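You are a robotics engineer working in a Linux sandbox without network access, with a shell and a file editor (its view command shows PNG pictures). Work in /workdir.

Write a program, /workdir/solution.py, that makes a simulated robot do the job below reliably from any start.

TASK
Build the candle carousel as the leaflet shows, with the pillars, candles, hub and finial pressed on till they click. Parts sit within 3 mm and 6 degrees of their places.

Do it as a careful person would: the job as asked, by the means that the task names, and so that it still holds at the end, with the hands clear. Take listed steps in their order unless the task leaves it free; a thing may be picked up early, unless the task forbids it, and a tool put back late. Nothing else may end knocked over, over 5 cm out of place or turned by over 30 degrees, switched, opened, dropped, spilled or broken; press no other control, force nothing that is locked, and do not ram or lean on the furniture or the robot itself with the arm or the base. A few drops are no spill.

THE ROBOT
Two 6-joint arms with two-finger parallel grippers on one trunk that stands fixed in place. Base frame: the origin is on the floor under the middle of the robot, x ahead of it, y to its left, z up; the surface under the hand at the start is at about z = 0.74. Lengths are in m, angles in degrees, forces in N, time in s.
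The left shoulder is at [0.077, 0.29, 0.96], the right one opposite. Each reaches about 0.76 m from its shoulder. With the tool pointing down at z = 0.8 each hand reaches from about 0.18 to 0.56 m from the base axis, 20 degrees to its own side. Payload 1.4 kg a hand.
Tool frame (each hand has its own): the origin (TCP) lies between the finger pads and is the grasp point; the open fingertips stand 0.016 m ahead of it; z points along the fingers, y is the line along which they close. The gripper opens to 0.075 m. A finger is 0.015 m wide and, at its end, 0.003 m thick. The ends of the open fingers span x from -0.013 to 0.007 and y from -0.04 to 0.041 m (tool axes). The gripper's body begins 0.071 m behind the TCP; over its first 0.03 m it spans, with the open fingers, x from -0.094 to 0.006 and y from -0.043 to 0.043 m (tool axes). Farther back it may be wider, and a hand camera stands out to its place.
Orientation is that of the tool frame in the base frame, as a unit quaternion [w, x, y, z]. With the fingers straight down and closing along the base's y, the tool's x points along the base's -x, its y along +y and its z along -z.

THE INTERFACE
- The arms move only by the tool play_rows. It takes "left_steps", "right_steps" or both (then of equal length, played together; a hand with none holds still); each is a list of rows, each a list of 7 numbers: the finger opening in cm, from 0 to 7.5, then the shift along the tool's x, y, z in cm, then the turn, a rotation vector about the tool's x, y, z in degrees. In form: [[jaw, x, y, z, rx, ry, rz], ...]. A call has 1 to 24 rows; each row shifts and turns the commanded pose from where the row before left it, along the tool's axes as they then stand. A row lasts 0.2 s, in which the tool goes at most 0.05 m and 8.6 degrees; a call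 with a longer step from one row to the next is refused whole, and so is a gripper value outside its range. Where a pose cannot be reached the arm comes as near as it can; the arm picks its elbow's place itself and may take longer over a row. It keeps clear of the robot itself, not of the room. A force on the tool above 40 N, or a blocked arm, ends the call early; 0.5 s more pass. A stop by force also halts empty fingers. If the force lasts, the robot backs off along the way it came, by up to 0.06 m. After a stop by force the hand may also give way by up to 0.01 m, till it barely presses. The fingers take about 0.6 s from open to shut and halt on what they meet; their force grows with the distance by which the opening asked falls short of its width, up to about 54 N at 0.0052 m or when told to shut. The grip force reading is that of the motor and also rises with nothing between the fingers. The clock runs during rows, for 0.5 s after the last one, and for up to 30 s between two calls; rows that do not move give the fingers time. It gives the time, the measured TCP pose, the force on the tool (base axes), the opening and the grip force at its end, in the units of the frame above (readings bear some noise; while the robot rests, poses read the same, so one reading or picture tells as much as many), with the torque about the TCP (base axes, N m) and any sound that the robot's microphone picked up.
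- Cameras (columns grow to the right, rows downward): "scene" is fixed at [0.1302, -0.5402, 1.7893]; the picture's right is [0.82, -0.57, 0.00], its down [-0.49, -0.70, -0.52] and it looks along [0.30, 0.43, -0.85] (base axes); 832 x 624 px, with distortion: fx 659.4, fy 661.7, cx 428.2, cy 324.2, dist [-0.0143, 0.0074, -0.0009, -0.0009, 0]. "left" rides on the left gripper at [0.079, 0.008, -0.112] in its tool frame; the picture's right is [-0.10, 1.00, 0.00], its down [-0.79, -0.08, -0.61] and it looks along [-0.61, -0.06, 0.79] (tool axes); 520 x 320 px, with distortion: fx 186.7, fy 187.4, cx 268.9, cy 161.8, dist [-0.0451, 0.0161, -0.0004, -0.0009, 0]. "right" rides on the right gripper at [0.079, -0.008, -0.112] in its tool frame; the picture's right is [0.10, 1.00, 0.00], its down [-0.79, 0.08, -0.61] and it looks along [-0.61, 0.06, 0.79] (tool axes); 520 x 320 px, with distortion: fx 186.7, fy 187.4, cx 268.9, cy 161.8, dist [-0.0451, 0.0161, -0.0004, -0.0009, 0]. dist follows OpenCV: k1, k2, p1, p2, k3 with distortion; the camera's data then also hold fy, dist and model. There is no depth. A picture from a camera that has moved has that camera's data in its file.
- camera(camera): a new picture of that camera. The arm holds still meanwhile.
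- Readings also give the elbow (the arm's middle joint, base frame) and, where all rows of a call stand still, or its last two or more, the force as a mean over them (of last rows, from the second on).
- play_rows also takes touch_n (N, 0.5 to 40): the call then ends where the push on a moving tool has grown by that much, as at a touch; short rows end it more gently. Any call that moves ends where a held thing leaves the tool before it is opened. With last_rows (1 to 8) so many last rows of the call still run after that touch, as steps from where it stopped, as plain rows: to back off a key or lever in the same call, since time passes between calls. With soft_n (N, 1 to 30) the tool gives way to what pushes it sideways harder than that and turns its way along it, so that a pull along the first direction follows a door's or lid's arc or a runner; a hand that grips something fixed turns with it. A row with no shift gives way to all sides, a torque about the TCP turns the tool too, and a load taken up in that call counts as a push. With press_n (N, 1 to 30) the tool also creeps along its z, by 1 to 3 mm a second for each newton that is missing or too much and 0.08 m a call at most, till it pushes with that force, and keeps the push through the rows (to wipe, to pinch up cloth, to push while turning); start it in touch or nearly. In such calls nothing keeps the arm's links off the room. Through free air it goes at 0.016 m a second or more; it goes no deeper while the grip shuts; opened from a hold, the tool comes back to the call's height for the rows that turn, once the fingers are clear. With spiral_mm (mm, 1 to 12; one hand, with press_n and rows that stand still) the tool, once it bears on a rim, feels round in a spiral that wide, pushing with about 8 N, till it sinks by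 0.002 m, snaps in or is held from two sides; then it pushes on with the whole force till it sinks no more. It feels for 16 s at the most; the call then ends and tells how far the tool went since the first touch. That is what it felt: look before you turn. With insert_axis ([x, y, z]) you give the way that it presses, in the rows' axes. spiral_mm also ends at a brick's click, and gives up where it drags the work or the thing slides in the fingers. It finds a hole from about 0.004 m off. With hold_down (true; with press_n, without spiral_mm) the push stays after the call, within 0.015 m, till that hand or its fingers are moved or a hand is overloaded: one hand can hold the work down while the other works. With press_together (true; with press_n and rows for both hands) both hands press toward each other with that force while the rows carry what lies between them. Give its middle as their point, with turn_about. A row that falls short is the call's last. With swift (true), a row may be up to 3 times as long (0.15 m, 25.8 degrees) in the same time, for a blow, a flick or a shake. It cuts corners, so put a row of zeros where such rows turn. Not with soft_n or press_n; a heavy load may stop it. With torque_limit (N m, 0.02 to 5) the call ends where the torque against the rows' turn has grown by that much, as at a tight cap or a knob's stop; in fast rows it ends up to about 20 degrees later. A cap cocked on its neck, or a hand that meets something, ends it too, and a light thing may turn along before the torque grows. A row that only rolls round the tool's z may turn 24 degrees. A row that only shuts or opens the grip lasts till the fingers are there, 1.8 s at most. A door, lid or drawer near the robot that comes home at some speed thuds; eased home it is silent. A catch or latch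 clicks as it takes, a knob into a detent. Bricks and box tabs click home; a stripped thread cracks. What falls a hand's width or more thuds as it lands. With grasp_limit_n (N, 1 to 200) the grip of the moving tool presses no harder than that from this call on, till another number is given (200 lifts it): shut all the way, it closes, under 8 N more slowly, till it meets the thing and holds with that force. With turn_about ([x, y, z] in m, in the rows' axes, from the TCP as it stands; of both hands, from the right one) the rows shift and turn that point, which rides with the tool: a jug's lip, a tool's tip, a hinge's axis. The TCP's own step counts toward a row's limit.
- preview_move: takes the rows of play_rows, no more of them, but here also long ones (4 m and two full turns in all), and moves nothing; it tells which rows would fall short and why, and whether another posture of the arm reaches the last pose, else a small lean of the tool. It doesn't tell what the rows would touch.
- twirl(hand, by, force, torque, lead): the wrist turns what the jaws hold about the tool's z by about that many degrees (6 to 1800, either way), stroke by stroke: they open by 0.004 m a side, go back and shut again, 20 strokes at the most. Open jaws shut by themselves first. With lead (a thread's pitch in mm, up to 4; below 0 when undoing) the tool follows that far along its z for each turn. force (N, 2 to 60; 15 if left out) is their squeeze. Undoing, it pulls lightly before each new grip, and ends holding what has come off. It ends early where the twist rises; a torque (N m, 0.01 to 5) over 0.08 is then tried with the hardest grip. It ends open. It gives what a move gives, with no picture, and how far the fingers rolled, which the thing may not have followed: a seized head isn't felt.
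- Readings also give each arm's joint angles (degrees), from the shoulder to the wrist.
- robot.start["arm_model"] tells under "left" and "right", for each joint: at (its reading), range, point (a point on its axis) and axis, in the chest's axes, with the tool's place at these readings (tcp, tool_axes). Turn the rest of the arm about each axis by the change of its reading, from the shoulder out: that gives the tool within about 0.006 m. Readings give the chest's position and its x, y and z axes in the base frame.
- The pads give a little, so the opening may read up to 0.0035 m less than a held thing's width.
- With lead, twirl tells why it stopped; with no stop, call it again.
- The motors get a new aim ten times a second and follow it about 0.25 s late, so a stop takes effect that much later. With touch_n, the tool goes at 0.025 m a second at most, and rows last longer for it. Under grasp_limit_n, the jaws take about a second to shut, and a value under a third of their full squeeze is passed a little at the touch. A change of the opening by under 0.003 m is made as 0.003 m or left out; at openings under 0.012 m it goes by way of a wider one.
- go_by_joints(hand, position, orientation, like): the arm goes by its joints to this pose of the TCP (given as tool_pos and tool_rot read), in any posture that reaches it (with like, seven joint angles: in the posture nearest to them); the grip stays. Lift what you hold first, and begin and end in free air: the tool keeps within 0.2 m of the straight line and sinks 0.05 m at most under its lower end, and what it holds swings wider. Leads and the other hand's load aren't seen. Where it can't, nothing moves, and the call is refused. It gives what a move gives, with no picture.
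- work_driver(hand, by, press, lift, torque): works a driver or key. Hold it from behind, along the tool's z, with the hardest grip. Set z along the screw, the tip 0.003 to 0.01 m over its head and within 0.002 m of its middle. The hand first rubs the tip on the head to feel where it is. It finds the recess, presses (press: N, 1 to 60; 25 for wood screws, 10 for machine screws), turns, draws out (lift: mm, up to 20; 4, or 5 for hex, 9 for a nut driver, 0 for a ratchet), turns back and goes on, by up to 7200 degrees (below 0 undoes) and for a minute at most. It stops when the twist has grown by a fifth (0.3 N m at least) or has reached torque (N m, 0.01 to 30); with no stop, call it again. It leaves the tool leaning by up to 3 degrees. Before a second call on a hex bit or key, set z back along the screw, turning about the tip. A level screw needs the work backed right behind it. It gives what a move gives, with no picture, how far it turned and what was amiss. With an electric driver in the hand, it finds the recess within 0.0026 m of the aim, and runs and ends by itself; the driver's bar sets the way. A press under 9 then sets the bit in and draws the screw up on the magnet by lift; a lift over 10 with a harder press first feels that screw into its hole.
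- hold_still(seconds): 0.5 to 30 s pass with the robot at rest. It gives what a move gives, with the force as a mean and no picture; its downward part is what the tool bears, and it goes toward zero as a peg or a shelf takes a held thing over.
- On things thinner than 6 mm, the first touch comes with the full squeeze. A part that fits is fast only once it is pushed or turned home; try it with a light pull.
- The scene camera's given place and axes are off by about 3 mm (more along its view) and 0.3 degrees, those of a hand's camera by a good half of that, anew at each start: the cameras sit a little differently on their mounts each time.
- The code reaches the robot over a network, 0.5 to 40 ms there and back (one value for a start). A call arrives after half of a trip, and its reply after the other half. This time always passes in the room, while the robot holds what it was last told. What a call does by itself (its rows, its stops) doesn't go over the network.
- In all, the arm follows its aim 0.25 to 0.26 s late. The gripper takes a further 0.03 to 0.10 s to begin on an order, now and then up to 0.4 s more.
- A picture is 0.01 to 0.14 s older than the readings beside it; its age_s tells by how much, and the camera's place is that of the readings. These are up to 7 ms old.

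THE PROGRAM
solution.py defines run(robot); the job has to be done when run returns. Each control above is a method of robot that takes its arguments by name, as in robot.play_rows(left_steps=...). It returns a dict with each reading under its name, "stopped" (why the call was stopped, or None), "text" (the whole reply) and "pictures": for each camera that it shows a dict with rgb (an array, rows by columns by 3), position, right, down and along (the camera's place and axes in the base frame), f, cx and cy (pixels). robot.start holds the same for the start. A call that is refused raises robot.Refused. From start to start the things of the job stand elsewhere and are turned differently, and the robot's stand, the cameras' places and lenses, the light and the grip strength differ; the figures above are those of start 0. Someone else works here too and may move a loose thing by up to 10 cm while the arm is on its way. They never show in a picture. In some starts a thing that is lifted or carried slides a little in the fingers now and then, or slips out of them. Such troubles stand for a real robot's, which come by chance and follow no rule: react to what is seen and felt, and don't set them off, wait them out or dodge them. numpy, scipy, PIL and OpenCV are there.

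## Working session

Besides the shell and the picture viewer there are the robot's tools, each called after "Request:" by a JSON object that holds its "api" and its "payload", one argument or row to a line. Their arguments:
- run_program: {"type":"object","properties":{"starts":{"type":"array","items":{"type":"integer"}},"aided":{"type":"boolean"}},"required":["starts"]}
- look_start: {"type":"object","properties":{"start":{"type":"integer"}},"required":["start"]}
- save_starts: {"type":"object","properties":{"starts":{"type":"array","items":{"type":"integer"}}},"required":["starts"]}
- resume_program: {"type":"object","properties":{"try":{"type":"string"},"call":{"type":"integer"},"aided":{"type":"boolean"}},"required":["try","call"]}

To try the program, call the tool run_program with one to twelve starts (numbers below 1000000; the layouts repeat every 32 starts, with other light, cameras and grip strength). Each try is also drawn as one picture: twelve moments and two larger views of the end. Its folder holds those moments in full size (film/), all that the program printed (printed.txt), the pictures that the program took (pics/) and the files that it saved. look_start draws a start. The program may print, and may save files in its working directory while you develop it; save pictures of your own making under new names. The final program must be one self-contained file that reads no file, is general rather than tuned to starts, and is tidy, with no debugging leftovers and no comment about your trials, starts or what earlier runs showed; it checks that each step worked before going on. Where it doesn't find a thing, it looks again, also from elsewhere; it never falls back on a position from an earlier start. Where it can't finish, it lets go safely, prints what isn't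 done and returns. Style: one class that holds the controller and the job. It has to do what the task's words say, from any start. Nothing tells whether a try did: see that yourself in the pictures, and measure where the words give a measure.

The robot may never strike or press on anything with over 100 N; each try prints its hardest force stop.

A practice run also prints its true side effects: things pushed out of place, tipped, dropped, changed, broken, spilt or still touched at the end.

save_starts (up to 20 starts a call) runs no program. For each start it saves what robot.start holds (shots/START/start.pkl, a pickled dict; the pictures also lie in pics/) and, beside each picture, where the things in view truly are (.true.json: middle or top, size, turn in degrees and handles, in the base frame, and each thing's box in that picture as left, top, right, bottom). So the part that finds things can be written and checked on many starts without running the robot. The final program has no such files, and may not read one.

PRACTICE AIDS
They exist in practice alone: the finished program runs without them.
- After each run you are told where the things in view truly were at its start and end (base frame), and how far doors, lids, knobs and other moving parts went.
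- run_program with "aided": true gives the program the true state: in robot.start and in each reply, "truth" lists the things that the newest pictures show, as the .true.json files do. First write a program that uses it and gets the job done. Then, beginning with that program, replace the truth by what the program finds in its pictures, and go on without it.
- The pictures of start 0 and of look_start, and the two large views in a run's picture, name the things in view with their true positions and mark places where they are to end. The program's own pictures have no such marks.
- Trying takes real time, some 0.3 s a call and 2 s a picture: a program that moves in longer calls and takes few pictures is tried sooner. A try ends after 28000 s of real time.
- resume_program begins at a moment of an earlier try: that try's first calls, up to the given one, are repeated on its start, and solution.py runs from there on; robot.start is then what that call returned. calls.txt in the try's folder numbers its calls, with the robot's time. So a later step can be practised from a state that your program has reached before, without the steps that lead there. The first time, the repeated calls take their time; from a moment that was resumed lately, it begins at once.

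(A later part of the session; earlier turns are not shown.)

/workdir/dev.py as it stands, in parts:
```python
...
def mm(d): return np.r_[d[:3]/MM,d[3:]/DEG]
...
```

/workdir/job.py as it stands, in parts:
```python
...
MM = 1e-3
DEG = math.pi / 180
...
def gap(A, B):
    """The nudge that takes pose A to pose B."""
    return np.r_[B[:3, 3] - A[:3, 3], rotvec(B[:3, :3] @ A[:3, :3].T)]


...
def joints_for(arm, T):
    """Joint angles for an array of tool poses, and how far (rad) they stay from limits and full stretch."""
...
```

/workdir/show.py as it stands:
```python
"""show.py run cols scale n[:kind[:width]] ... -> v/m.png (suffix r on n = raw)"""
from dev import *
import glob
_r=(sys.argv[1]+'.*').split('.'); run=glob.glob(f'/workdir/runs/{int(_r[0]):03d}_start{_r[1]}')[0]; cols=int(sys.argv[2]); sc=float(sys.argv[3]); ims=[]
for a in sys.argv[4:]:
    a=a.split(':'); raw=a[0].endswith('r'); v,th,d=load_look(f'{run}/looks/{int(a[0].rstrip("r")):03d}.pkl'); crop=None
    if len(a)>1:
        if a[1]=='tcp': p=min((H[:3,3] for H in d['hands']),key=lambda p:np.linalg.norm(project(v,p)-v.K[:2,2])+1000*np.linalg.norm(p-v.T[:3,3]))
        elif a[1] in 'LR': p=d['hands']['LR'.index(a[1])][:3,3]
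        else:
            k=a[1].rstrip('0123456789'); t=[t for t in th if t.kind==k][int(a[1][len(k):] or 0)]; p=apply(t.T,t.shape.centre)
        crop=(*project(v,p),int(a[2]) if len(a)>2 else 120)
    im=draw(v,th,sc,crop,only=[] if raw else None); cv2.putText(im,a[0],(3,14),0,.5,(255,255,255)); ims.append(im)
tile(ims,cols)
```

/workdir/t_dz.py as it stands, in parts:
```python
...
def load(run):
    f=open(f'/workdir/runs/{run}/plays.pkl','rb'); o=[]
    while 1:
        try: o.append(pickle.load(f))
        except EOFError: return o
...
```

```bash
cd /workdir; cat src/e_body.py; cat src/b2_parts.py
```

```text
from d2_detect import *
# ---------------------------------------------------------------- the robot's body and its clearance

# Sections of a finger in mm: z, the range of x, and how far its faces lie outside the jaw's gap.
FINGER = np.array([(16, -6.3, 3.8, 0, 3.3), (-5, -22.4, 3, 0, 7.3), (-53.5, -76, 7.8, 4.9, 21), (-72, -90, 8, 5, 23)])
TRUNK = make_shape([cone for y in (-300, 300) for cone in lathe([(866, 55), (990, 55)], DARK, (60, y))],
                   [box(-100, 166, -430, 430, 700, 866, DARK)], 100)
FAR = 0.04      # a clearance that counts as free


def finger_shape(sign):
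    rings = [[(x0, sign * inner, z), (x1, sign * inner, z), (x1, sign * outer, z), (x0, sign * outer, z)]
             for z, x0, x1, inner, outer in FINGER]
    return make_shape([], [(np.array(b + a), DARK) for a, b in zip(rings, rings[1:])], 2)


def finger_balls():
    """Balls (x, y, z, radius) that fill the finger on the +y side of a shut gripper."""
    balls = []
    for z in (14.3, 10, 5, -1, -8, -17, -28, -42, -60):
        x0, x1, inner, outer = (np.interp(-z, -FINGER[:, 0], column) for column in FINGER.T[1:])
        radius = (outer - inner) / 2
        count = round((x1 - x0) / (2 * radius + 3)) + 1
        balls += [(x, inner + radius, z, radius) for x in np.linspace(x0 + radius, x1 - radius, count)]
    return np.array(balls) * MM


FINGER_SHAPES = [finger_shape(1), finger_shape(-1)]
PALM_SHAPE = make_shape([], [box(-94, 6, -43, 43, -100, -64, DARK)], 4)
FINGER_BALLS = finger_balls()
HAND_BALLS = np.array([(x, y, -83, 20) for x in (-82, -57, -32, -8) for y in (-32, 0, 32)]
                      + [(-44, 0, z, 36) for z in (-115, -145, -175)]
                      + [(x, 0, -122, 14) for x in (0, 20, 40, 60)] + [(85, 0, -120, 27)]) * MM


def hand_balls(opening):
    finger = FINGER_BALLS + [0, opening / 2, 0, 0]
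    return np.vstack([finger, finger * [1, -1, 1, 1], HAND_BALLS])


def load_balls(load):
    """Balls on the edges of a held thing, in tool axes."""
    points = outline_points(load.shape, X)[0]
    points = points[np.unique((points / (7 * MM)).round(), axis=0, return_index=True)[1]]
    return np.c_[apply(load.local, points), np.full(len(points), 2 * MM)]


def body_balls(arm, q, balls):
    """Centres (posture by ball) and radii of the balls that ride on the tool and of those on the links."""
    points, axes, T = linkage(arm, q)
    shoulder, elbow, knuckle, centre = (points[:, k] for k in (1, 2, 3, 4))
    links = [(elbow + share * (shoulder - elbow), 55) for share in (0, 0.3)]
    links += [(knuckle + share * (elbow - knuckle), 50) for share in (0, 0.25, 0.5, 0.75)]
    motor = -0.055 * SIDE[arm.name] * axes[:, 4]
    links += [(centre + motor, 42), ((centre + knuckle) / 2 + motor, 42)]
    riding = balls[:, :3] @ T[:, :3, :3].transpose(0, 2, 1) + T[:, None, :3, 3]
    return (np.concatenate([riding, np.stack([p for p, _ in links], 1)], 1),
            np.r_[balls[:, 3], [r * MM for _, r in links]])


def distance(shape, points):
    """How far points in its own frame lie outside a shape (an underestimate near sharp corners)."""
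    best = np.full(len(points), np.inf)
    radial = {}
    for x, y, z0, z1, r0, r1, material in shape.cones:
        if material != HOLE:
            if (x, y) not in radial:
                radial[x, y] = np.hypot(points[:, 0] - x, points[:, 1] - y)
            level = np.clip(points[:, 2], z0, z1)
            out, over = radial[x, y] - r0 - (r1 - r0) * (level - z0) / (z1 - z0), np.abs(points[:, 2] - level)
            best = np.minimum(best, np.where(over > 0, np.hypot(np.maximum(out, 0), over), np.maximum(out, level - z1)))
    for planes in shape.planes[shape.hull_material != HOLE]:
        best = np.minimum(best, (points @ planes[:, :3].T + planes[:, 3]).max(1))
    return best


def clearance(centres, radii, solids):
    """For each posture, the least gap (up to FAR) between its balls and the table or the (shape, pose) pairs."""
    gaps = np.minimum(centres[..., 2] - TABLE_Z - radii, FAR)
    flat, radii = centres.reshape(-1, 3), np.broadcast_to(radii, gaps.shape).ravel()
    gaps, xs = gaps.ravel(), np.ascontiguousarray(flat.T)
    for shape, T in solids:
        outline = apply(T, shape.edge_points)
        low, high = outline.min(0) - FAR, outline.max(0) + FAR
        near = np.flatnonzero((xs[2] - radii < high[2]) & (np.abs(2 * xs[1] - low[1] - high[1])
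                                                          < high[1] - low[1] + 2 * radii))
        near = near[np.abs(2 * xs[0, near] - low[0] - high[0]) < high[0] - low[0] + 2 * radii[near]]
        if len(near):
            gaps[near] = np.minimum(gaps[near], distance(shape, apply(inv(T), flat[near])) - radii[near])
    return gaps.reshape(centres.shape[:2]).min(1)


PARKED = np.array([-55, -5, 75, 65, 90, 0]) * DEG
BULK = np.array([(0, 0, -10, 50), (-45, 0, -65, 75), (-44, 0, -150, 45), (85, 0, -120, 35)]) * MM


def stride_for(room):
    return np.clip(0.008 + 0.9 * room, 0.01, 0.042)


def posture_path(arm, corners):
    """Postures along straight lines in joint space, and a length in which the tool's turn counts too."""
    q = np.vstack([corners[0]] + [np.linspace(a, b, math.ceil(np.abs((b - a) * LEVERS).sum() / 0.025) + 2)[1:]
                                  for a, b in zip(corners, corners[1:])])
    T = linkage(arm, q)[2]
    turns = np.linalg.norm(np.diff(T[:, :3, :3], axis=0), axis=(1, 2)) / math.sqrt(2)
    steps = np.maximum(np.linalg.norm(np.diff(T[:, :3, 3], axis=0), axis=1), 0.3 * turns)
    return q, np.r_[0, np.cumsum(np.maximum(steps, 0.2 * np.abs(np.diff(q, axis=0)).max(1)) + 1e-6)]


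LEVERS = np.array([0.5, 0.4, 0.35, 0.2, 0.15, 0.1])


def via_postures(arm, start, goal, rng):
    """Batches of ever more roundabout choices of postures to pass between two poses."""
    def within_reach(*tools):
        q, slack = joints_for(arm, np.array(tools))
        return [list(q)] if slack.min() > 3 * DEG else []

    def lifted(T, height, back):
        return raised(T, height) @ pose(-back * Z)

    plans = [[]]
    for top in (0, 0.87, 0.95, 1.02):
        for back in (0, 0.06):
            plans += within_reach(*(lifted(T, max(0.03, top - T[2, 3] - back), back) for T in (start, goal)))
    yield plans
    ends = joints_for(arm, np.array([start, goal]))[0]
    for _ in range(8):
        plans = []
        for _ in range(40):
            aside = [pose(polar(*rng.uniform(0, (0.14 * rng.integers(2), 6.3, 0.02)))) @ T for T in (start, goal)]
            out, back = (sum(within_reach(T) + within_reach(lifted(T, *rng.uniform(0, (0.2, 0.1)))), []) for T in aside)
            middle = ends[0] + rng.random(6) * (ends[1] - ends[0]) + rng.normal(0, 12 * DEG, 6)
            middle[1:3] += rng.random() * (PARKED[1:3] - middle[1:3])
            middle = np.clip(middle, JOINT_RANGE[:, 0] + 8 * DEG, JOINT_RANGE[:, 1] - 8 * DEG)
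            plans.append(out + [middle] * rng.integers(2) + back[::-1])
        yield plans
from b_shapes import *
# ---------------------------------------------------------------- the kit, in mm

TABLE_Z = 0.74
THIRDS = np.arange(3) * 120 * DEG
SIXTHS = np.arange(6) * 60 * DEG
PILLAR_SPOTS = [tuple(polar(73.2, a + 90 * DEG)[:2]) for a in THIRDS]
CUP_SPOTS = [tuple(polar(98.2, a + 30 * DEG)[:2]) for a in THIRDS]
TREE_SPOTS = [tuple(polar(34, a + 90 * DEG)[:2]) for a in THIRDS]
RACK_COLUMNS = (-52, 0, 52)
TRAY_HOLES = [(x, y) for x in (-75, 75) for y in (-75, 0, 75)]
BLADE = [(40.6, 7.4), (61.3, 17.4), (103, 22.3), (108.6, 16.9)]


def kit_shapes():
    base = lathe([(0, 115.1), (15.7, 115.1)], BROWN) + lathe([(15.7, 8.6), (24.4, 8.6)], BRASS) + round_hole(24.4, 3.7)
    yoke = lathe([(9.7, 13.7), (24.1, 13.7)], BROWN) + round_hole(24.1, 4.7)
    turntable = lathe([(0, 3.5, STEEL), (23.8, 3.5), (23.8, 52.1), (32.5, 52.1), (32.5, 6.9), (118.5, 6.9), (122.4, 8.6),
                       (128.6, 3.7, STEEL), (197, 3.7)], PALE)
    for pillar, cup, tree in zip(PILLAR_SPOTS, CUP_SPOTS, TREE_SPOTS):
        base += round_hole(15.7, 4.9, pillar) + round_hole(29.5, 6.7, cup)
        base += lathe([(15.7, 14.4), (18.4, 14.4), (18.4, 9.7), (29.5, 9.7)], BRASS, cup)
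        yoke += lathe([(0, 14), (9.7, 14)], BROWN, pillar) + round_hole(9.7, 5.7, pillar)
        turntable += round_hole(32.5, 3.9, tree)
    rails = [box(x - 14, x + 14, -105.5, 105.5, 6, 24.3, TAN) for x in (-75, 75)]
    blade = prism(BLADE + [(x, -y) for x, y in BLADE[::-1]], -0.8, 0.8, PALE, pose((0, 0, 5.5), rot(X * 30 * DEG)))
    return {
        "base": make_shape(base, spacing=3),
        "rack": make_shape([cone for x, r in ((-55, 4.5), (0, 7.6), (55, 4.5)) for y in RACK_COLUMNS
                            for cone in round_hole(19.3, r, (x, y))], [box(-78, 78, -75, 75, 0, 19.3, TAN)], 3),
        "block": make_shape(round_hole(28.3, 4.5), [box(-40, 40, -40, 40, 0, 28.3, TAN)], 3),
        "tray": make_shape([], [box(-95.5, 95.5, -105.5, 105.5, 0, 6, TAN)] + rails
                           + [square_hole(24.3, 3.6, pose((*at, 0))) for at in TRAY_HOLES], 3),
        "turntable": make_shape(turntable, spacing=2),
        "tree": make_shape(lathe([(0, 3.5, BROWN), (8.6, 3.5), (8.6, 12.9), (19.7, 12.9), (26.5, 8.5), (26.5, 10.8),
                                  (35.5, 10.8), (42.6, 4.6), (42.6, 7.8), (63.5, 0.3)], GREEN)),
        "pillar": make_shape(lathe([(0, 4.4), (8.5, 4.4), (8.5, 8.9), (15, 8.9, RED), (18.8, 8.9), (24, 8.9), (28, 6.5),
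                                    (33.5, 8.6), (39, 7), (75, 8.2), (111, 7), (116.5, 8.6), (122, 6.5), (126.3, 8.9),
                                    (131, 8.9, RED), (134.9, 8.9), (140, 8.9), (140, 4.6), (149.5, 4.6)], PALE)),
        "candle": make_shape(lathe([(0, 6.9), (67, 6.9), (71.5, 3.5)], RED)),
        "yoke": make_shape(yoke, [prism([(17, 0), (14, 73.2), (-14, 73.2), (-17, 0)], 0, 9.7, BROWN, spin(a))
                                  for a in THIRDS], 2),
        "hub": make_shape(lathe([(0, 19.8), (11.8, 19.8), (11.8, 27.8), (29.2, 27.8), (29.2, 2.9, TAN), (40.7, 2.9)], RED),
                          [square_hole(29.2, 4.1, spin(a) @ pose((18.9, 0, 0))) for a in SIXTHS]),
        "vane": make_shape([], [box(-3.3, 3.3, -3.3, 3.3, -12, 0, PALE), box(-4.5, 42.3, -4.9, 4.9, 0, 10.7, PALE),
                                blade]),
        "leaflet": make_shape([], [box(0, 2, -210, 210, 0, 297, PAPER, pose(R=about(Y, 30 * DEG))),
                                   box(0, 188, -210, 210, 0, 1, PAPER)], 6),
        "finial": make_shape(lathe([(0, 7.8), (12, 7.8), (17, 9.3), (23, 9.3), (31, 6.5), (46, 0.4)], BRASS)),
    }


SHAPES = kit_shapes()
```

```bash
cd /workdir; sed -n '345,490p' runs/041_start4/log.txt | grep -v -E '^$|CHECKP|DOUBT|SLID' | sed 's/  */ /g; s/\[ /[/g' | cut -c1-215 | head -75
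```

```text
[562] LOOK 101 right moved [-0.2 -0.1 -0.4 -0.1 -0. 0. ] 0.41s tree 0.53/66
[562] RELEASED candle 0.72/63 [0. -0. -0.5] tilt 0.1
[562] STEP yoke
[562] LOOK 102 scene moved [0.1 -0. 0. 0. 0. 0. ] 0.42s 
[562] MOVE yoke right cost 4.4 from [636.9 -386.8 740.1] to base [510.1 11.8 888.1] grip [0. 0. 19.] [0.7 0.4 -0.6] 
[569] LOOK 103 right moved [0.4 0.9 0.8 0.2 -0.1 0.2] 0.19s 
[569] confirm yoke 0.88/342 True [0.1 -0.1 -0.1] [-0.1 0.1 0. ]
[571] LOOK 104 right moved [0. 0.3 0.1 0.1 0.1 -0.1] 0.21s 
[571] near 0.84/342
[577] shut 25.2 27.4 [0.8 -0.5 1.2]
[578] LOOK 105 right moved [-0. -0. 0. -0. 0. 0.] 0.09s yoke 0.43/322
[578] load 0.43/322
[583] LOOK 106 right moved [0.1 -0.8 -0. -0.2 -0.1 -0.1] 0.38s yoke 0.45/310
[583] load 0.45/310
[583] LOOK 107 scene moved [0.1 -0. 0. 0. 0. 0. ] 0.46s yoke 0.17/79
[586] LOOK 108 right moved [-0.3 0.3 0.6 0.1 -0.2 0.1] 0.34s yoke 0.46/302
[586] load 0.46/302
[591] down 8 -0.6,0.2,1.0/0 0.5,-0.2,-2.9/0 -1.1,0.2,-6.9/0 0.6,-0.5,-10.3/0
[593] LOOK 109 right moved [0.9 -0.4 0.3 0. -0.1 -0.1] 0.32s pill 0.45/83 yoke 0.44/295
[593] load 0.44/295
[608] play r 2 at [505.5 5.5 920.5] w 25.2 heard: pop
[609] play r 2 at [505.4 5.5 920.1] w 25.2 heard: snap
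[617] down 30 1.2,1.5,2.6/0 2.2,1.9,2.5/0 2.6,1.2,2.8/0 2.7,1.1,3.0/0 0.7,1.0,3.4/0 1.9,-0.2,2.7/0 1.0,1.1,3.0/0 1.4,0.7,2.7/0 1.7,0.4,2.1/0 0.5,-0.2,-0.6/1 0.7,0.5,-0.2/1 0.6,-0.1,-1.0/2 1.3,-1.0,-0.3/1 0.7,-0.3,-1
[621] LOOK 110 right moved [0.3 -0.2 0. -0. -0.1 -0.1] 0.56s pill 0.54/81 yoke 0.48/305
[621] load 0.48/305
[629] down 10 0.3,-1.0,3.0/0 1.2,0.5,1.7/0 1.7,0.9,1.2/0 2.2,0.4,0.2/1 2.6,0.8,0.2/1 2.3,1.6,-0.6/2 2.6,1.3,-0.3/1 2.2,1.5,-0.7/2 2.4,0.9,-1.1/3
[633] LOOK 111 right moved [-0.3 0.3 0.1 -0.1 -0. 0.1] 0.41s pill 0.50/91 yoke 0.48/301
[633] load 0.48/301
[642] down 12 1.0,-0.2,1.2/0 1.8,0.5,0.8/0 1.7,0.2,-0.1/1 2.5,-0.2,0.3/1 2.0,0.3,-0.3/2 2.4,0.9,0.3/1 2.1,0.8,-0.2/2 1.8,0.8,-0.6/3
[646] LOOK 112 right moved [0.4 -0.4 0.5 0. -0.2 -0.2] 0.47s hub 0.40/19 yoke 0.48/306
[646] load 0.48/306
[655] down 11 0.8,0.9,3.3/0 1.1,0.7,2.2/0 1.3,1.1,1.7/0 1.8,1.6,0.8/1 3.4,-0.1,1.2/1 2.6,0.8,0.5/2 2.2,1.9,0.4/1 2.9,0.9,0.1/2 2.9,-0.0,-0.3/3
[658] LOOK 113 right moved [-0.6 0.6 0.2 -0.1 0.1 0.2] 0.47s hub 0.34/17 yoke 0.49/308
[658] load 0.49/308
[671] down 14 -0.8,-0.4,2.7/0 0.0,-1.3,1.2/0 -0.3,-0.5,1.2/0 -1.1,0.5,0.9/1 -0.3,-0.8,0.2/2 -0.5,0.3,0.3/1 0.5,-0.9,0.4/2 -1.1,0.3,-0.3/3 0.7,0.1,0.2/2 0.7,-0.8,-0.5/3 0.7,0.0,-0.2/1 0.6,-0.1,-0.5/2 0.6,-0.5,-0.9/4
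[674] LOOK 114 right moved [0. -0.1 0.2 0. -0.1 -0. ] 0.47s hub 0.51/19 yoke 0.49/304
[674] load 0.49/304
[693] down 21 1.5,-0.3,1.9/0 2.4,-0.5,1.8/0 2.5,-0.2,0.9/1 2.4,0.4,1.1/1 2.4,0.6,0.3/2 3.3,-0.2,0.3/1 2.2,1.0,-0.1/2 2.6,0.3,-0.8/3 3.2,-0.2,-0.2/2 2.2,1.1,0.1/3 2.5,0.6,-1.0/4 3.3,-0.1,-0.2/2 2.8,0.3,-0.6/3 2.5,0.7
[696] LOOK 115 right moved [0.3 -0.4 -0. 0. -0. -0.2] 0.46s yoke 0.48/300
[696] load 0.48/300
[704] down 9 0.0,1.8,2.4/0 1.1,0.8,1.4/0 0.9,1.9,0.9/0 1.1,1.7,0.3/1 0.5,1.9,-0.2/2 1.0,0.9,-0.7/3
[707] LOOK 116 right moved [-0.5 0.7 -0. -0.1 0.1 0.1] 0.31s turn 0.20/36 pill 0.46/105 hub 0.37/24 yoke 0.52/297
[707] load 0.52/297
[724] down 19 -0.4,-3.8,2.3/0 0.3,-3.1,0.4/0 0.7,-3.1,0.2/0 0.4,-3.5,0.1/1 0.1,-3.9,-0.4/2 -0.3,-3.9,-1.4/3 0.5,-3.4,-0.5/2 -0.1,-4.0,-1.3/3 0.7,-4.2,-0.4/1 0.1,-4.1,-1.9/2 0.5,-4.0,-1.2/1 0.4,-4.6,-1.6/2 0.6,-4.5,-
[727] LOOK 117 right moved [0.5 -0.3 0.2 -0.1 -0.1 -0.2] 0.56s yoke 0.48/299
[727] load 0.48/299
[732] play r 2 at [511.5 8.2 920.9] w 25.2 heard: pop
[733] play r 1 at [511.7 8.2 921.1] w 25.2 heard: snap
[743] down 18 1.7,1.1,3.1/0 1.9,0.1,1.6/0 2.4,0.9,0.5/0 2.2,0.9,0.5/0 2.2,0.9,-0.3/1 2.4,0.9,-0.1/1 1.7,1.6,-0.5/2 2.1,0.6,-1.2/3 2.3,2.1,0.0/1 2.2,1.2,-1.1/2 2.5,1.7,-0.7/1 2.5,1.4,-0.9/2 2.4,0.8,-1.5/3 3.2,0.4,-1.
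[746] LOOK 118 right moved [-0.2 0.3 0.3 -0. -0. 0.1] 0.47s yoke 0.63/303
[746] load 0.63/303
[756] down 11 -3.0,-0.2,2.4/0 -3.1,0.4,0.8/0 -3.1,0.7,0.5/0 -1.8,-0.2,-0.6/1 -2.8,1.2,0.1/1 -2.5,0.3,-0.5/2 -2.6,0.1,-1.2/3 -2.5,0.0,-0.7/1 -3.1,0.0,-1.3/2 -1.7,-1.4,-1.4/4
[759] LOOK 119 right moved [0.2 0. -0.3 -0.1 0.1 -0. ] 0.46s turn 0.22/43 pill 0.51/109 yoke 0.65/309
[759] load 0.65/309
[770] down 13 0.3,-4.2,3.3/0 0.6,-3.1,2.8/0 1.3,-0.7,-0.2/0 2.3,0.8,0.2/0 2.3,0.5,-0.6/1 2.3,0.5,-0.6/1 2.7,0.5,-1.5/2 2.9,0.8,-0.6/1 3.4,-0.0,-1.5/2 3.5,0.6,-0.9/1 3.4,0.7,-1.4/2 4.0,-0.4,-1.9/3
[772] LOOK 120 right moved [0.3 -0.5 0.5 -0.1 -0.1 -0.1] 0.36s yoke 0.68/314
[772] load 0.68/314
[782] down 11 0.5,2.1,0.6/0 1.3,1.9,0.7/0 1.1,2.2,-0.5/1 1.5,2.4,-0.3/1 1.5,1.9,-0.7/2 1.6,1.9,-1.3/3 1.1,2.4,-2.1/4 1.1,3.1,-0.7/2 2.3,1.6,-0.6/3
[785] LOOK 121 right moved [-0.8 0.8 -0.3 0.1 0.1 0.2] 0.52s turn 0.13/48 tree 0.06/18 pill 0.48/122 hub 0.54/35 yoke 0.72/313
[785] load 0.72/313
[794] down 11 -2.4,-3.7,1.5/0 -2.0,-3.5,0.4/0 -2.1,-3.5,-0.1/0 -1.9,-3.7,-0.8/1 -1.4,-4.1,-0.3/1 -1.4,-3.7,-0.7/2 -1.7,-3.7,-1.6/3 -1.6,-3.2,-1.1/1 -1.6,-3.7,-1.4/2 -2.0,-3.4,-1.6/4
[798] LOOK 122 right moved [0.6 -0.8 0.1 -0.1 -0.1 -0.1] 0.40s pill 0.52/122 yoke 0.72/320
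[798] load 0.72/320
[806] down 10 1.0,-1.0,2.2/0 2.1,1.7,-0.4/0 2.6,1.5,0.0/0 3.5,0.4,-1.1/1 3.8,0.7,-0.5/1 3.1,1.2,-1.4/2 3.7,1.0,-0.8/1 3.7,0.7,-1.3/2 3.8,0.2,-1.5/3
[809] LOOK 123 right moved [0. -0. 0.1 0. 0. -0. ] 0.51s tree 0.04/23 pill 0.48/121 yoke 0.75/323
[809] load 0.75/323
[820] down 13 -1.3,1.2,2.9/0 -0.2,0.8,1.8/0 1.0,0.7,2.2/0 0.1,0.4,0.0/1 1.1,0.3,0.1/1 0.8,1.5,-0.7/2 1.4,0.9,-0.3/1 1.6,0.5,-1.0/2 0.8,2.5,-0.7/1 0.8,2.2,-1.1/2 0.9,1.8,-1.6/3
[823] LOOK 124 right moved [-0.7 0.6 0.3 -0. 0.1 0.1] 0.47s turn 0.12/71 pill 0.52/104 yoke 0.73/310
[823] load 0.73/310
[832] down 11 0.6,-1.3,2.4/0 0.8,-0.8,0.1/0 1.5,-1.1,-0.4/0 1.2,-1.0,-0.4/1 1.8,-1.6,-1.1/2 2.0,-1.1,-0.7/1 1.6,-0.8,-1.3/2 1.3,-0.5,-1.8/3
[835] LOOK 125 right moved [0.5 -0.5 0.4 0. -0.1 -0.1] 0.43s pill 0.55/121 yoke 0.83/310
[835] load 0.83/310
[849] down 16 0.3,0.9,2.5/0 0.5,0.5,0.2/0 1.2,1.5,0.6/0 1.4,1.1,-0.2/1 1.1,1.3,0.2/1 0.4,1.7,-0.6/2 1.8,0.6,0.3/1 0.5,1.7,-0.4/2 1.4,1.0,-0.1/1 0.5,1.8,-0.9/2 0.6,1.9,-0.2/1 0.5,1.4,-0.8/2 1.3,0.5,-1.2/3
[851] LOOK 126 right moved [0. -0.2 -0.6 -0. 0.1 -0.1] 0.44s tree 0.10/19 pill 0.51/118 yoke 0.80/309
[851] load 0.80/309
```

```bash
cd /workdir; export OMP_NUM_THREADS=1; python3 show.py 41.4 2 1.6 104 105 108 126
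```

```text
(no output)
```

View /workdir/v/m.png

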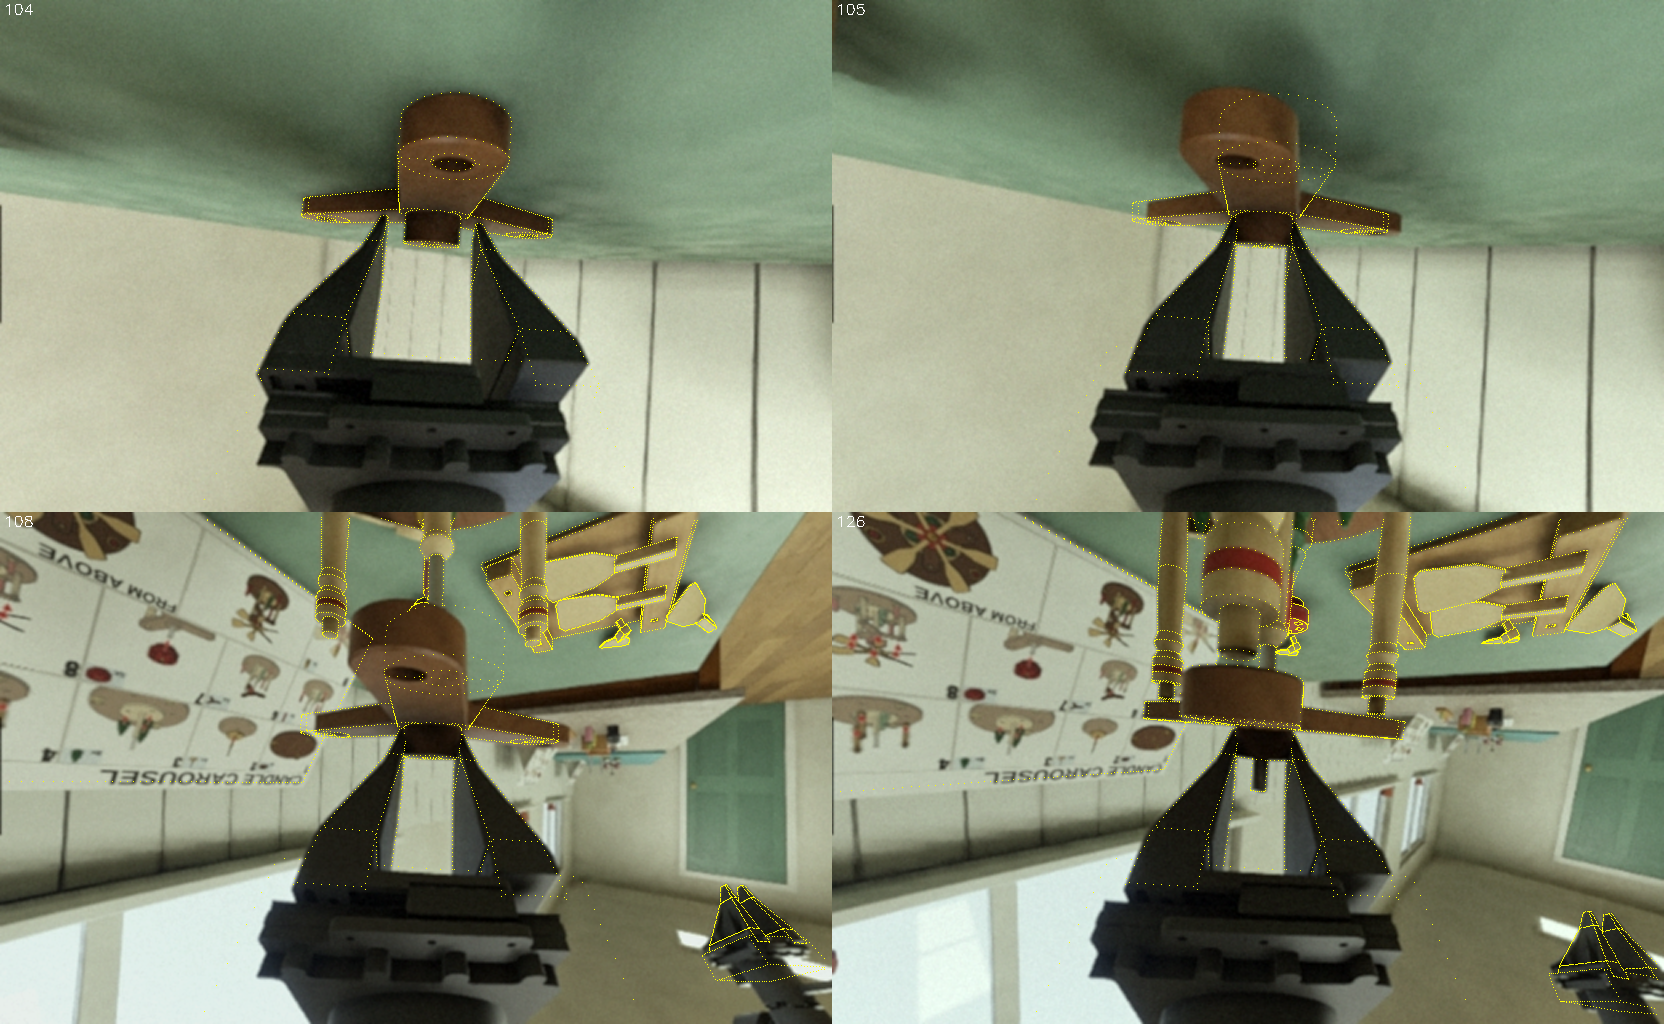

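```bash
cd /workdir; sed -n '150,176p' runs/041_start5/log.txt | grep -v -E '^$|CHECKP|DOUBT' | sed 's/  */ /g; s/\[ /[/g' | cut -c1-215 | head -75; grep -n 'LOOK' runs/041_start5/log.txt | sed -n '40,50p' | cut -c1-60
```

```text
[187] STEP tree
[187] LOOK 42 scene moved [0.3 -0. 0.1 0. 0. -0. ] 1.20s yoke 0.41/87 bloc 0.13/18
[187] MOVE tree right cost 1.5 from [436.4 -333. 739.8] to turntable [469.7 18.8 769.1] grip [0. 0. 24.] [-0.3 0. -0.9] 
[193] LOOK 43 right moved [-0.4 0.5 -0.2 -0.2 -0.1 0.2] 0.71s 
[193] confirm tree 1.00/51 True [-0.1 -0.1 0. ] [-0. -0. 0.]
[195] LOOK 44 right moved [0.3 -0.1 0.5 0. -0. -0.1] 0.34s tree 0.51/84 pill 0.55/71
[195] near 0.51/84
[197] shut 24.5 24.0 [-0.8 -1.1 -0.7]
[199] LOOK 45 right moved [-0.1 -0.6 -0.4 -0. -0.1 0. ] 0.46s tree 0.48/72
[199] load 0.48/72
[199] SLID? 0.60 0.99 [1.6 -0. -14.4] [-0.9 -17. -2.4]
[199] LOOK 45 right moved [-0.1 0. 0.1 -0. -0. 0. ] 0.40s tree 1.00/26
[199] TROUBLE there is no place for the tree
[199] STEP tree
[204] LOOK 46 right moved [-0.1 0.4 0.1 0.1 -0.1 -0. ] 0.48s tree 0.96/26
[204] load 0.96/26
[204] TROUBLE there is no place for the tree
148:[187] LOOK 41 right moved [-0.6  0.9 -0.7  0.1  0.1  0.2
155:[187] LOOK 42 scene moved [ 0.3 -0.   0.1  0.   0.  -0. 
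159:[193] LOOK 43 right moved [-0.4  0.5 -0.2 -0.2 -0.1  0.2
162:[195] LOOK 44 right moved [ 0.3 -0.1  0.5  0.  -0.  -0.1
165:[199] LOOK 45 right moved [-0.1 -0.6 -0.4 -0.  -0.1  0. 
168:[199] LOOK 45 right moved [-0.1  0.   0.1 -0.  -0.   0. 
173:[204] LOOK 46 right moved [-0.1  0.4  0.1  0.1 -0.1 -0. 
179:[209] LOOK 47 right moved [ 0.  -0.8 -0.3 -0.1 -0.2 -0.1
185:[213] LOOK 48 right moved [0.1 0.7 0.3 0.1 0.  0. ] 0.36
191:[217] LOOK 49 right moved [-0.1 -0.   0.2 -0.   0.   0. 
197:[221] LOOK 50 right moved [ 0.1  0.2 -0.1  0.  -0.2  0.1
```

```bash
cd /workdir; export OMP_NUM_THREADS=1; python3 show.py 41.5 4 3.2 44r:tcp:120 44:tcp:120 45r:tcp:120 45:tcp:120; cp v/m.png v/a.png;  python3 show.py 41.1 4 3.2 24r:tcp:120 24:tcp:120 26r:tcp:120 26:tcp:120; python3 - <<'E'
import cv2,numpy as np
cv2.imwrite('v/m.png',np.vstack([cv2.imread('v/a.png'),cv2.imread('v/m.png')]))
E
cat src/d_fit.py | sed -n 1,148p
```

```text
from c_camera import *
# ---------------------------------------------------------------- fitting outlines to pictures


@dataclass
class Outline:
    """The visible edge samples of one thing in one view, with the colour step expected at each."""
    view: View
    thing: Frame
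    points: np.ndarray
    normals: np.ndarray
    filters: np.ndarray
    index: np.ndarray
    offsets: np.ndarray = None
    trust: np.ndarray = None


def shade(material, normal, rays):
    """The colours of surfaces; lacquered tops gleam when seen at a flat angle."""
    upness = np.clip(normal[:, 2:], -0.4, 1)
    colour = COLOURS[material, 1] + upness * (COLOURS[material, 0] - COLOURS[material, 1])
    gleam = np.minimum(3 * (1 - np.abs(rays[:, 2:])) ** 5, 0.9) * (upness > 0.9) * (material == RED)[:, None]
    return colour + gleam * (COLOURS[PAPER, 0] - colour)


def outlines(view, wanted, things, pitch=2.5, reach=2):
    """Outlines of the wanted things, as far as the other things leave them in sight."""
    things = list(things) + [thing for thing in wanted if thing not in things]
    solids = [(thing.shape, thing.T) for thing in things]
    eye, parts = view.T[:3, 3], []
    for thing in wanted:
        T = solids[things.index(thing)][1]
        points, tangents = outline_points(thing.shape, apply(inv(T), eye))
        spots = apply(T, points)
        pixels = project(view, spots)
        along = project(view, spots + 1e-4 * tangents @ T[:3, :3].T) - pixels
        density = np.linalg.norm(along, axis=1) * thing.shape.spacing / 1e-4 / pitch
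        keep = np.flatnonzero((np.diff(np.floor(np.cumsum(np.minimum(density, 1))), prepend=0) > 0)
                              & in_picture(view, pixels))
        parts.append((keep, points[keep], spots[keep], pixels[keep], unit(along[keep]) @ [[0, 1], [-1, 0]],
                      np.full(len(keep), things.index(thing))))
    if not parts or not sum(len(part[0]) for part in parts):
        return []
    index, points, spots, pixels, normals, owner = (np.concatenate(column) for column in zip(*parts))
    seen = cast(solids, eye, unit(spots - eye))[0] > np.linalg.norm(spots - eye, axis=1) - 1.5 * MM
    index, points, pixels, normals, owner = (a[seen] for a in (index, points, pixels, normals, owner))
    if not len(index):
        return []
    sides, colours, covered = [], [], True
    for sign in (-1, 1):
        rays = pixel_rays(view, pixels + 1.2 * sign * normals)
        sides.append(cast(solids, eye, rays))
        behind = sample(view.image, pixels + sign * (reach + 1.5) * normals)
        covered &= (np.abs(behind - behind[:, 1:2] * (1, 1, 0.9)).max(1) < 0.07 * behind[:, 1] + 3) & (
            (sides[-1][1] != owner) | (sides[-1][2] < DARK))
        colours.append(np.where(np.isin(sides[-1][2], (TABLE, PAPER))[:, None] & (sides[-1][1] != owner)[:, None],
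                                behind, shade(*sides[-1][2:], rays)))
    before, after = colours
    step, level = after - before, (after + before) / 2
    size = np.linalg.norm(level, axis=1, keepdims=True)
    along_level = (step * level).sum(1, keepdims=True) * level / size ** 2
    filters = step - 0.8 * along_level
    contrast = (filters * step).sum(1)
    good = contrast > (0.085 * size[:, 0] + 3) ** 2
    good &= ((sides[0][1] == owner) | (sides[1][1] == owner)) & ~covered
    for side in sides:
        good &= (side[1] == owner) | (side[2] != DARK)
    filters = filters / np.maximum(contrast, 1e-9)[:, None]
    chosen = [(thing, good & (owner == things.index(thing))) for thing in wanted]
    return [Outline(view, thing, points[rows], normals[rows], filters[rows], index[rows])
            for thing, rows in chosen if rows.any()]


def edge_strength(outline, pixels, blur):
    """How much of its expected colour step each sample meets at these pixels (sample by trial)."""
    across, down = (sample(g, pixels) for g in gradients(outline.view, blur))
    slope = across * outline.normals[:, None, :1] + down * outline.normals[:, None, 1:]
    return np.einsum("ntc,nc->nt", slope, outline.filters) * 2.5 * math.hypot(blur, 1.1)


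def outline_pixels(outline):
    return project(outline.view, apply(outline.thing.T, outline.points))


def match(outline, reach):
    """Find the best fitting edge within about `reach` pixels of each sample."""
    steps = np.arange(-reach - 1.5, reach + 1.51, 0.5)
    pixels = outline_pixels(outline)[:, None] + steps[:, None] * outline.normals[:, None]
    strength = edge_strength(outline, pixels, 0.6)
    left, mid, right = strength[:, :-2], strength[:, 1:-1], strength[:, 2:]
    merit = np.where((mid >= left) & (mid > right), np.clip(mid, 0, 0.7), 0)
    k, i = (merit * np.exp(-0.5 * (steps[1:-1] / reach) ** 2)).argmax(1), np.arange(len(merit))
    left, mid, right = left[i, k], mid[i, k], right[i, k]
    outline.offsets = steps[k + 1] + 0.25 * np.clip((right - left) / np.maximum(2 * mid - left - right, 1e-6), -1, 1)
    outline.trust = np.clip((merit[i, k] - 0.15) / 0.4, 0, 1)


def pixel_rates(outline):
    """For each frame that moves this outline in its picture: pixels along the normals per unit of its error."""
    view = outline.view
    chain, eyes = lineage(outline.thing), lineage(view.camera)
    spots, R = apply(chain[0][2], outline.points), eyes[0][2][:3, :3]
    local = apply(inv(eyes[0][2]), spots)
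    here = to_pixels(view, local)
    rate = np.stack([((to_pixels(view, local + 1e-5 * axis) - here) * outline.normals).sum(1)
                     for axis in (X, Y, Z)], 1) @ R.T / 1e-5
    rates = {}
    for sign, line in ((1, chain), (-1, eyes)):
        for frame, outer, T in line:
            block = np.c_[rate @ outer[:3, :3], np.cross(spots - T[:3, 3], rate) @ outer[:3, :3]]
            rates[frame] = rates.get(frame, 0) + sign * block @ frame.basis
    return rates


def edge_equations(found, free, reach):
    """The outlines matched to edges: rates by the free frames' errors, offsets in pixels, and trust."""
    blocks = []
    for outline in found:
        match(outline, reach)
        rates = pixel_rates(outline)
        blocks.append(np.hstack([rates.get(frame, np.zeros((len(outline.points), len(frame.rows))))
                                 for frame in free]))
    return (np.vstack(blocks), *(np.concatenate([getattr(o, name) for o in found]) for name in ("offsets", "trust")))


def agreement(found, thing=None):
    """The share of edge samples that lie on a fitting edge, and how many samples there are."""
    hits = [o.trust * (np.abs(o.offsets) < 1.0) for o in found if thing is None or o.thing is thing]
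    hits = np.concatenate(hits) if hits else np.zeros(0)
    return (float(hits.mean()) if len(hits) else 0.0), len(hits)


def shows(view, thing, least):
    """Whether a picture bears a thing's pose out, as far as it can tell."""
    share, count = agreement(view.cache["found"], thing)
    return share >= least or count < 12


def best_turn(view, found, degrees):
    """The turn of the camera about its own axes at which the outlines meet most edges."""
    local = [apply(inv(view.T) @ o.thing.T, o.points) for o in found]
    ticks = np.arange(-degrees, degrees + 0.01, 0.6)
    turns = np.array([(a, b, c) for a in ticks for b in ticks if a * a + b * b <= degrees ** 2 + 0.1
                      for c in (-0.4 * degrees, 0, 0.4 * degrees)]) * DEG
    matrices = Rotation.from_rotvec(turns).as_matrix()
    merit = sum(np.clip(edge_strength(o, to_pixels(view, np.einsum("nj,tjk->ntk", points, matrices)), 1.5),
                        0, 0.7).sum(0) for o, points in zip(found, local))
    return turns[(merit * (1 - 0.15 * (turns ** 2).sum(1) / (degrees * DEG) ** 2)).argmax()]
```

View /workdir/v/m.png

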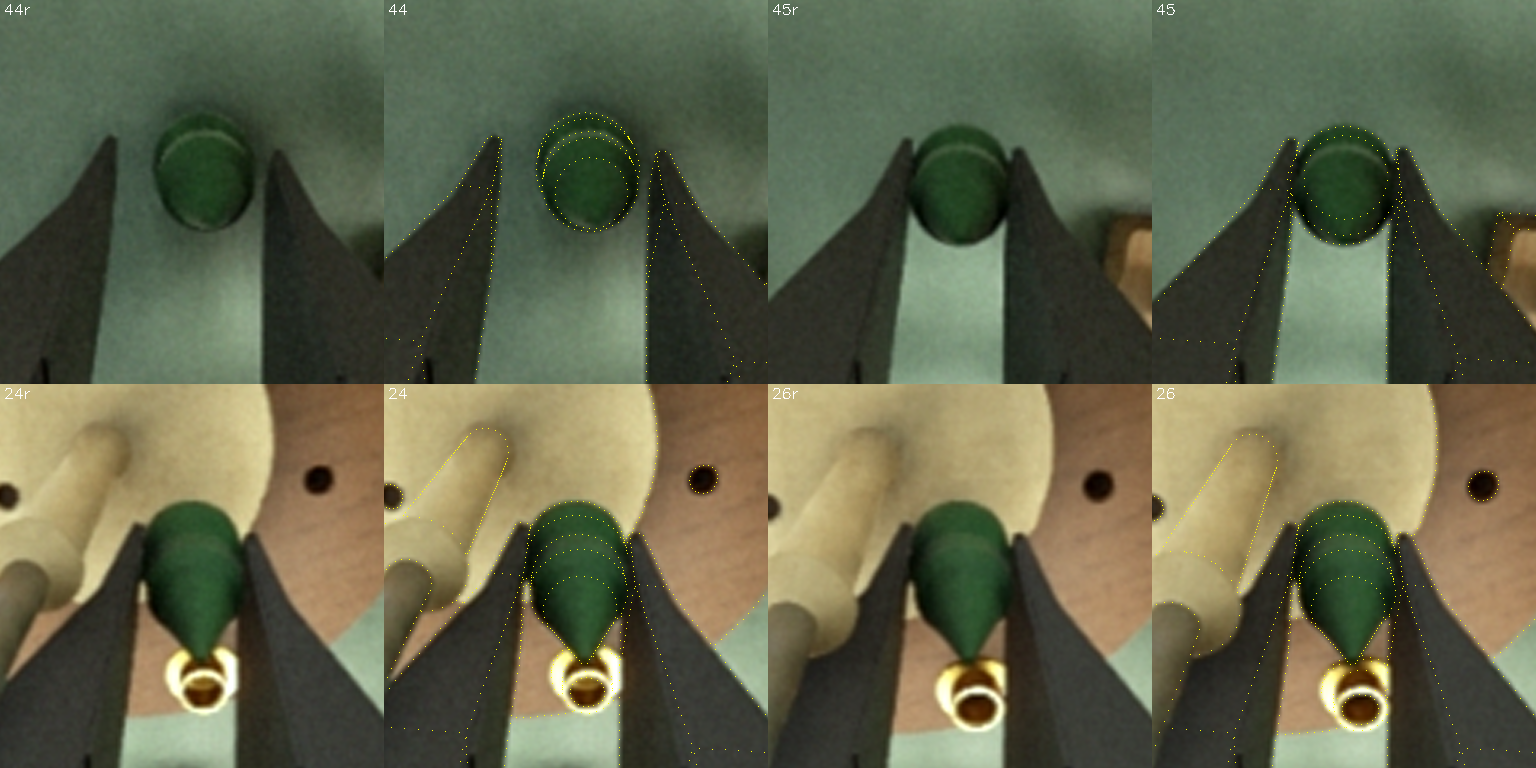

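```bash
cd /workdir; export OMP_NUM_THREADS=1; tail -3 runs/041_start1/log.txt | cut -c1-200; cat > t_pl.py <<'E'
from dev import *
import glob
def plays(run):
    f=open(glob.glob(f'/workdir/runs/{run}')[0]+'/plays.pkl','rb'); out=[]
    while True:
        try: out.append(pickle.load(f))
        except EOFError: return out
if __name__=='__main__':
    P=plays(sys.argv[1]); a,b=float(sys.argv[2]),float(sys.argv[3])
    for n,foot,cmd,anc,T,F,M,t,o in P:
        if a<=t<=b:
            class A: name=n
            A.foot=foot
            q,sl=joints_for(A,anc)
            print(n[0],'%.1f'%t,T[:3,3]/MM,'lag',mm(gap(anc,cmd)),'F',np.array(F),'q',(q/DEG).round(0),'%.0f'%(sl/DEG),o)
E
python3 t_pl.py 041_start1 655 702 | sed 's/  */ /g; s/\[ /[/g'
```

```text
Refused: row 1 steps farther than a row can; nothing moved

r 655.2 [263. 129.5 761.4] lag [1.3 -0.1 1.7 -0.1 -0. -0.3] F [-0.3 -0.6 -0.1] q [63. 38. 123. -31. 83. -3.] 47 False
r 656.0 [263.5 130. 761.7] lag [1.5 0.5 2.4 0.1 -0.1 -0.1] F [-0.8 -0.3 -0.4] q [63. 38. 123. -31. 83. -3.] 47 False
r 657.4 [264.1 129.9 761.6] lag [0.9 0.6 2.5 0.1 -0.1 -0.1] F [-0.8 -0.6 -0.1] q [63. 38. 123. -31. 83. -3.] 47 False
r 658.9 [261.8 126.7 795. ] lag [2.3 3.2 6.8 0.8 -0.5 -0.3] F [-0.2 0.9 -2.5] q [63. 32. 123. -23. 83. -4.] 47 False
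r 662.8 [454.9 109.6 989. ] lag [3.7 0. 0.8 0.3 -0.2 -0.3] F [4.7 5.2 1.4] q [45. 33. 69. 29. 89. 1.] 22 False
r 664.9 [456.7 110.2 965.8] lag [1.4 -0.8 7.5 0.7 -0.9 -0.4] F [4.2 5.2 0.4] q [45. 32. 78. 19. 89. 1.] 26 False
r 665.9 [458. 109.4 965. ] lag [1.3 -0.4 5.7 0.6 -0.7 -0.3] F [2.1 2.4 -0.1] q [45. 32. 78. 19. 89. 1.] 26 False
r 666.8 [455.8 107.4 959.2] lag [-0.1 -2.2 1.2 -0.2 0. -0.3] F [1.8 3.2 0.5] q [45. 32. 79. 19. 89. 1.] 27 False
r 667.6 [457.1 107.1 955.4] lag [0.4 -0. 2.7 0.2 -0.3 -0.1] F [-4.9 -3.7 -1.5] q [45. 32. 80. 17. 89. 1.] 27 False
r 672.7 [455.5 106. 951.7] lag [-0.3 -1. -1.1 -0.3 -0.4 -0.1] F [4.2 5.4 1.8] q [45. 32. 82. 16. 89. 2.] 28 True
r 677.9 [453.4 107. 951.4] lag [1.6 -2.1 -0.8 -0.3 -0.1 -0.1] F [-2.9 -4.3 -0.4] q [45. 31. 83. 15. 89. 2.] 28 True
r 681.5 [455.1 108.3 950.6] lag [0. 0. 0. 0. 0. 0.] F [-4.1 -4. 1.9] q [45. 31. 83. 14. 89. 2.] 29 True
r 685.0 [453.5 107.8 949.5] lag [0. 0. 0. 0. 0. 0.] F [-6.5 -5.5 3.4] q [45. 31. 85. 12. 89. 1.] 30 True
r 685.9 [449.6 102.9 941.2] lag [4. 4.8 8.4 1.9 -2. 0.2] F [-0.1 -1.7 0.2] q [45. 31. 84. 15. 89. 2.] 29 False
r 687.2 [425.2 75.6 951.2] lag [3.8 5.1 16. 3.2 -2.9 0.2] F [2.4 2.9 0.5] q [45. 26. 88. 21. 89. 1.] 31 False
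r 692.0 [428.5 71.6 944.1] lag [5.5 5.9 12.4 3.4 -2.7 0.2] F [-0.4 0.4 1.2] q [42. 19. 124. -38. 80. -1.] 49 False
r 694.1 [453.6 100.6 936.4] lag [4.6 8.2 13.2 2.6 -1.8 -0.2] F [-0.7 -1.8 0.1] q [42. 27. 115. -39. 80. -1.] 45 False
r 695.6 [458.7 109.9 947.6] lag [3.4 7.8 12.4 2.4 -1.7 -0.3] F [-3.5 -2.6 -0.6] q [43. 28. 113. -39. 80. -0.] 43 False
r 696.3 [457.8 111.2 948.9] lag [3.2 6. 12.8 2.3 -1.9 0.1] F [1.1 0.3 0. ] q [43. 28. 113. -40. 81. 0.] 44 False
r 697.0 [458.4 109.7 948.1] lag [2.4 5.6 14.3 2.6 -2.2 0.2] F [0.4 1.6 0.9] q [43. 28. 113. -40. 81. 0.] 44 False
r 697.8 [455.8 110.5 947.3] lag [4.2 4.4 16.4 2.8 -2.5 0.1] F [5.7 3.8 -2.3] q [43. 28. 114. -40. 81. 0.] 44 False
r 698.5 [457.9 108. 947.6] lag [3.9 5.8 18. 2.8 -2.2 0.2] F [-0.4 0.7 -1.4] q [43. 28. 114. -41. 80. -0.] 44 False
r 699.2 [457.2 109.4 950.3] lag [4.3 5.8 17.1 2.7 -2.2 0.2] F [0.5 -0.5 -1.1] q [43. 28. 114. -41. 80. 0.] 44 False
r 700.6 [457.6 109. 950.4] lag [3.9 6.2 17. 2.7 -2.1 0.2] F [-0.5 1.3 -0.2] q [43. 28. 114. -41. 80. 0.] 44 False
```

```bash
cd /workdir; export OMP_NUM_THREADS=1; sed -n '500,531p' runs/041_start2/log.txt | grep -v -E '^$|CHECKP|DOUBT' | sed 's/  */ /g; s/\[ /[/g' | cut -c1-230; python3 show.py 41.2 3 3.4 171:tcp:150 172:tcp:150 174:tcp:150 176:tcp:150 177:tcp:150 178:tcp:150
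```

```text
[843] RELEASED vane 0.79/150 [0.5 -0. 1.4] tilt 2.1
[843] STEP vane
[843] LOOK 162 scene moved [0. 0. -0. -0. 0. -0.] 0.58s yoke 0.52/130 vane 0.55/22
[843] POKE vane 60 cost 0.2
[850] LOOK 163 left moved [-0.9 -1.2 0.5 0. -0.2 -0.2] 0.49s fing 0.18/61 fing 0.28/46
[860] spin turntable -6 [-298 -281 -243 -201 -84 0 -205 -269 -315 -342 -342 -358 -352 -353 -370]
[860] LOOK 164 left moved [0.7 -0.2 0.2 -0. -0. -0. ] 0.61s tree 0.52/20 yoke 0.44/141 fing 0.19/61 fing 0.30/50
[860] STEP vane
[860] LOOK 165 scene moved [0.1 0. 0. -0. 0. -0. ] 0.59s yoke 0.46/48 hub 0.34/22
[860] MOVE vane left cost 4.2 from [322.5 387.8 765.1] to hub [486.4 102.5 960.1] grip [21. 0. 5.4] [-0.3 0. -0.9] 
[865] LOOK 166 left moved [0.6 -0.6 0. 0. -0.1 0. ] 0.30s fing 0.51/102 fing 0.46/79
[865] confirm vane 0.92/114 True [-0. 0.1 -0.1] [0.1 -0.1 -0. ]
[867] LOOK 167 left moved [0.5 -0.2 0. -0.1 0.1 0. ] 0.31s fing 0.11/102 fing 0.29/79
[867] near 0.66/115
[869] shut 10.1 9.8 [-0.6 0.1 -0. ]
[875] LOOK 168 left moved [-0.2 0.4 -0.3 0. 0.1 0.1] 0.28s vane 0.97/39
[875] DRAWN tray 0.76/208 [-5. -0.4 18. ] [-0.4 1.3 -0.2]
[881] LOOK 169 left moved [0.1 0.4 0.2 0.1 0.1 0.1] 0.53s vane 1.00/37
[881] load 1.00/37
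[881] LOOK 170 scene moved [0. -0. 0. 0. 0. 0.] 0.52s yoke 0.53/111
[883] LOOK 171 left moved [0.3 0.2 -0.2 0. -0.1 0. ] 0.58s vane 1.00/38
[883] load 1.00/38
[896] down 16 -1.0,-1.8,3.3/0 0.0,-0.7,3.4/0 0.4,-0.1,1.3/0 0.9,-0.5,0.6/0 0.7,-0.7,0.3/0 1.7,-1.5,-0.1/1 0.8,-1.4,-0.4/2 -0.3,-1.2,-1.3/3 0.5,-1.5,-0.6/2 1.0,-1.6,-1.1/3 0.1,-0.4,-2.2/4 0.3,-2.5,-1.1/2 0.8,-0.9,-1.7/3
[898] LOOK 172 left moved [-0.2 -0. 0.4 0. -0. -0. ] 0.48s vane 1.00/38
[898] load 1.00/38
[922] down 30 0.4,0.9,3.4/0 0.5,-0.3,0.4/0 1.3,-1.6,0.3/0 0.3,-2.3,0.0/1 1.8,0.1,-0.8/2 1.3,-1.7,-0.3/1 0.2,-0.9,-1.2/2 0.4,-2.6,-0.5/1 0.2,-0.6,-1.1/2 0.2,-0.7,-2.0/3 1.2,-1.2,-0.4/2 0.9,-1.2,-1.4/3 0.6,-2.9,-0.7/1 0.4,-1.0,-2.0/
[924] LOOK 173 left moved [-0.4 -0.2 0.1 -0. -0.1 -0. ] 0.56s vane 1.00/39
[924] load 1.00/39
```

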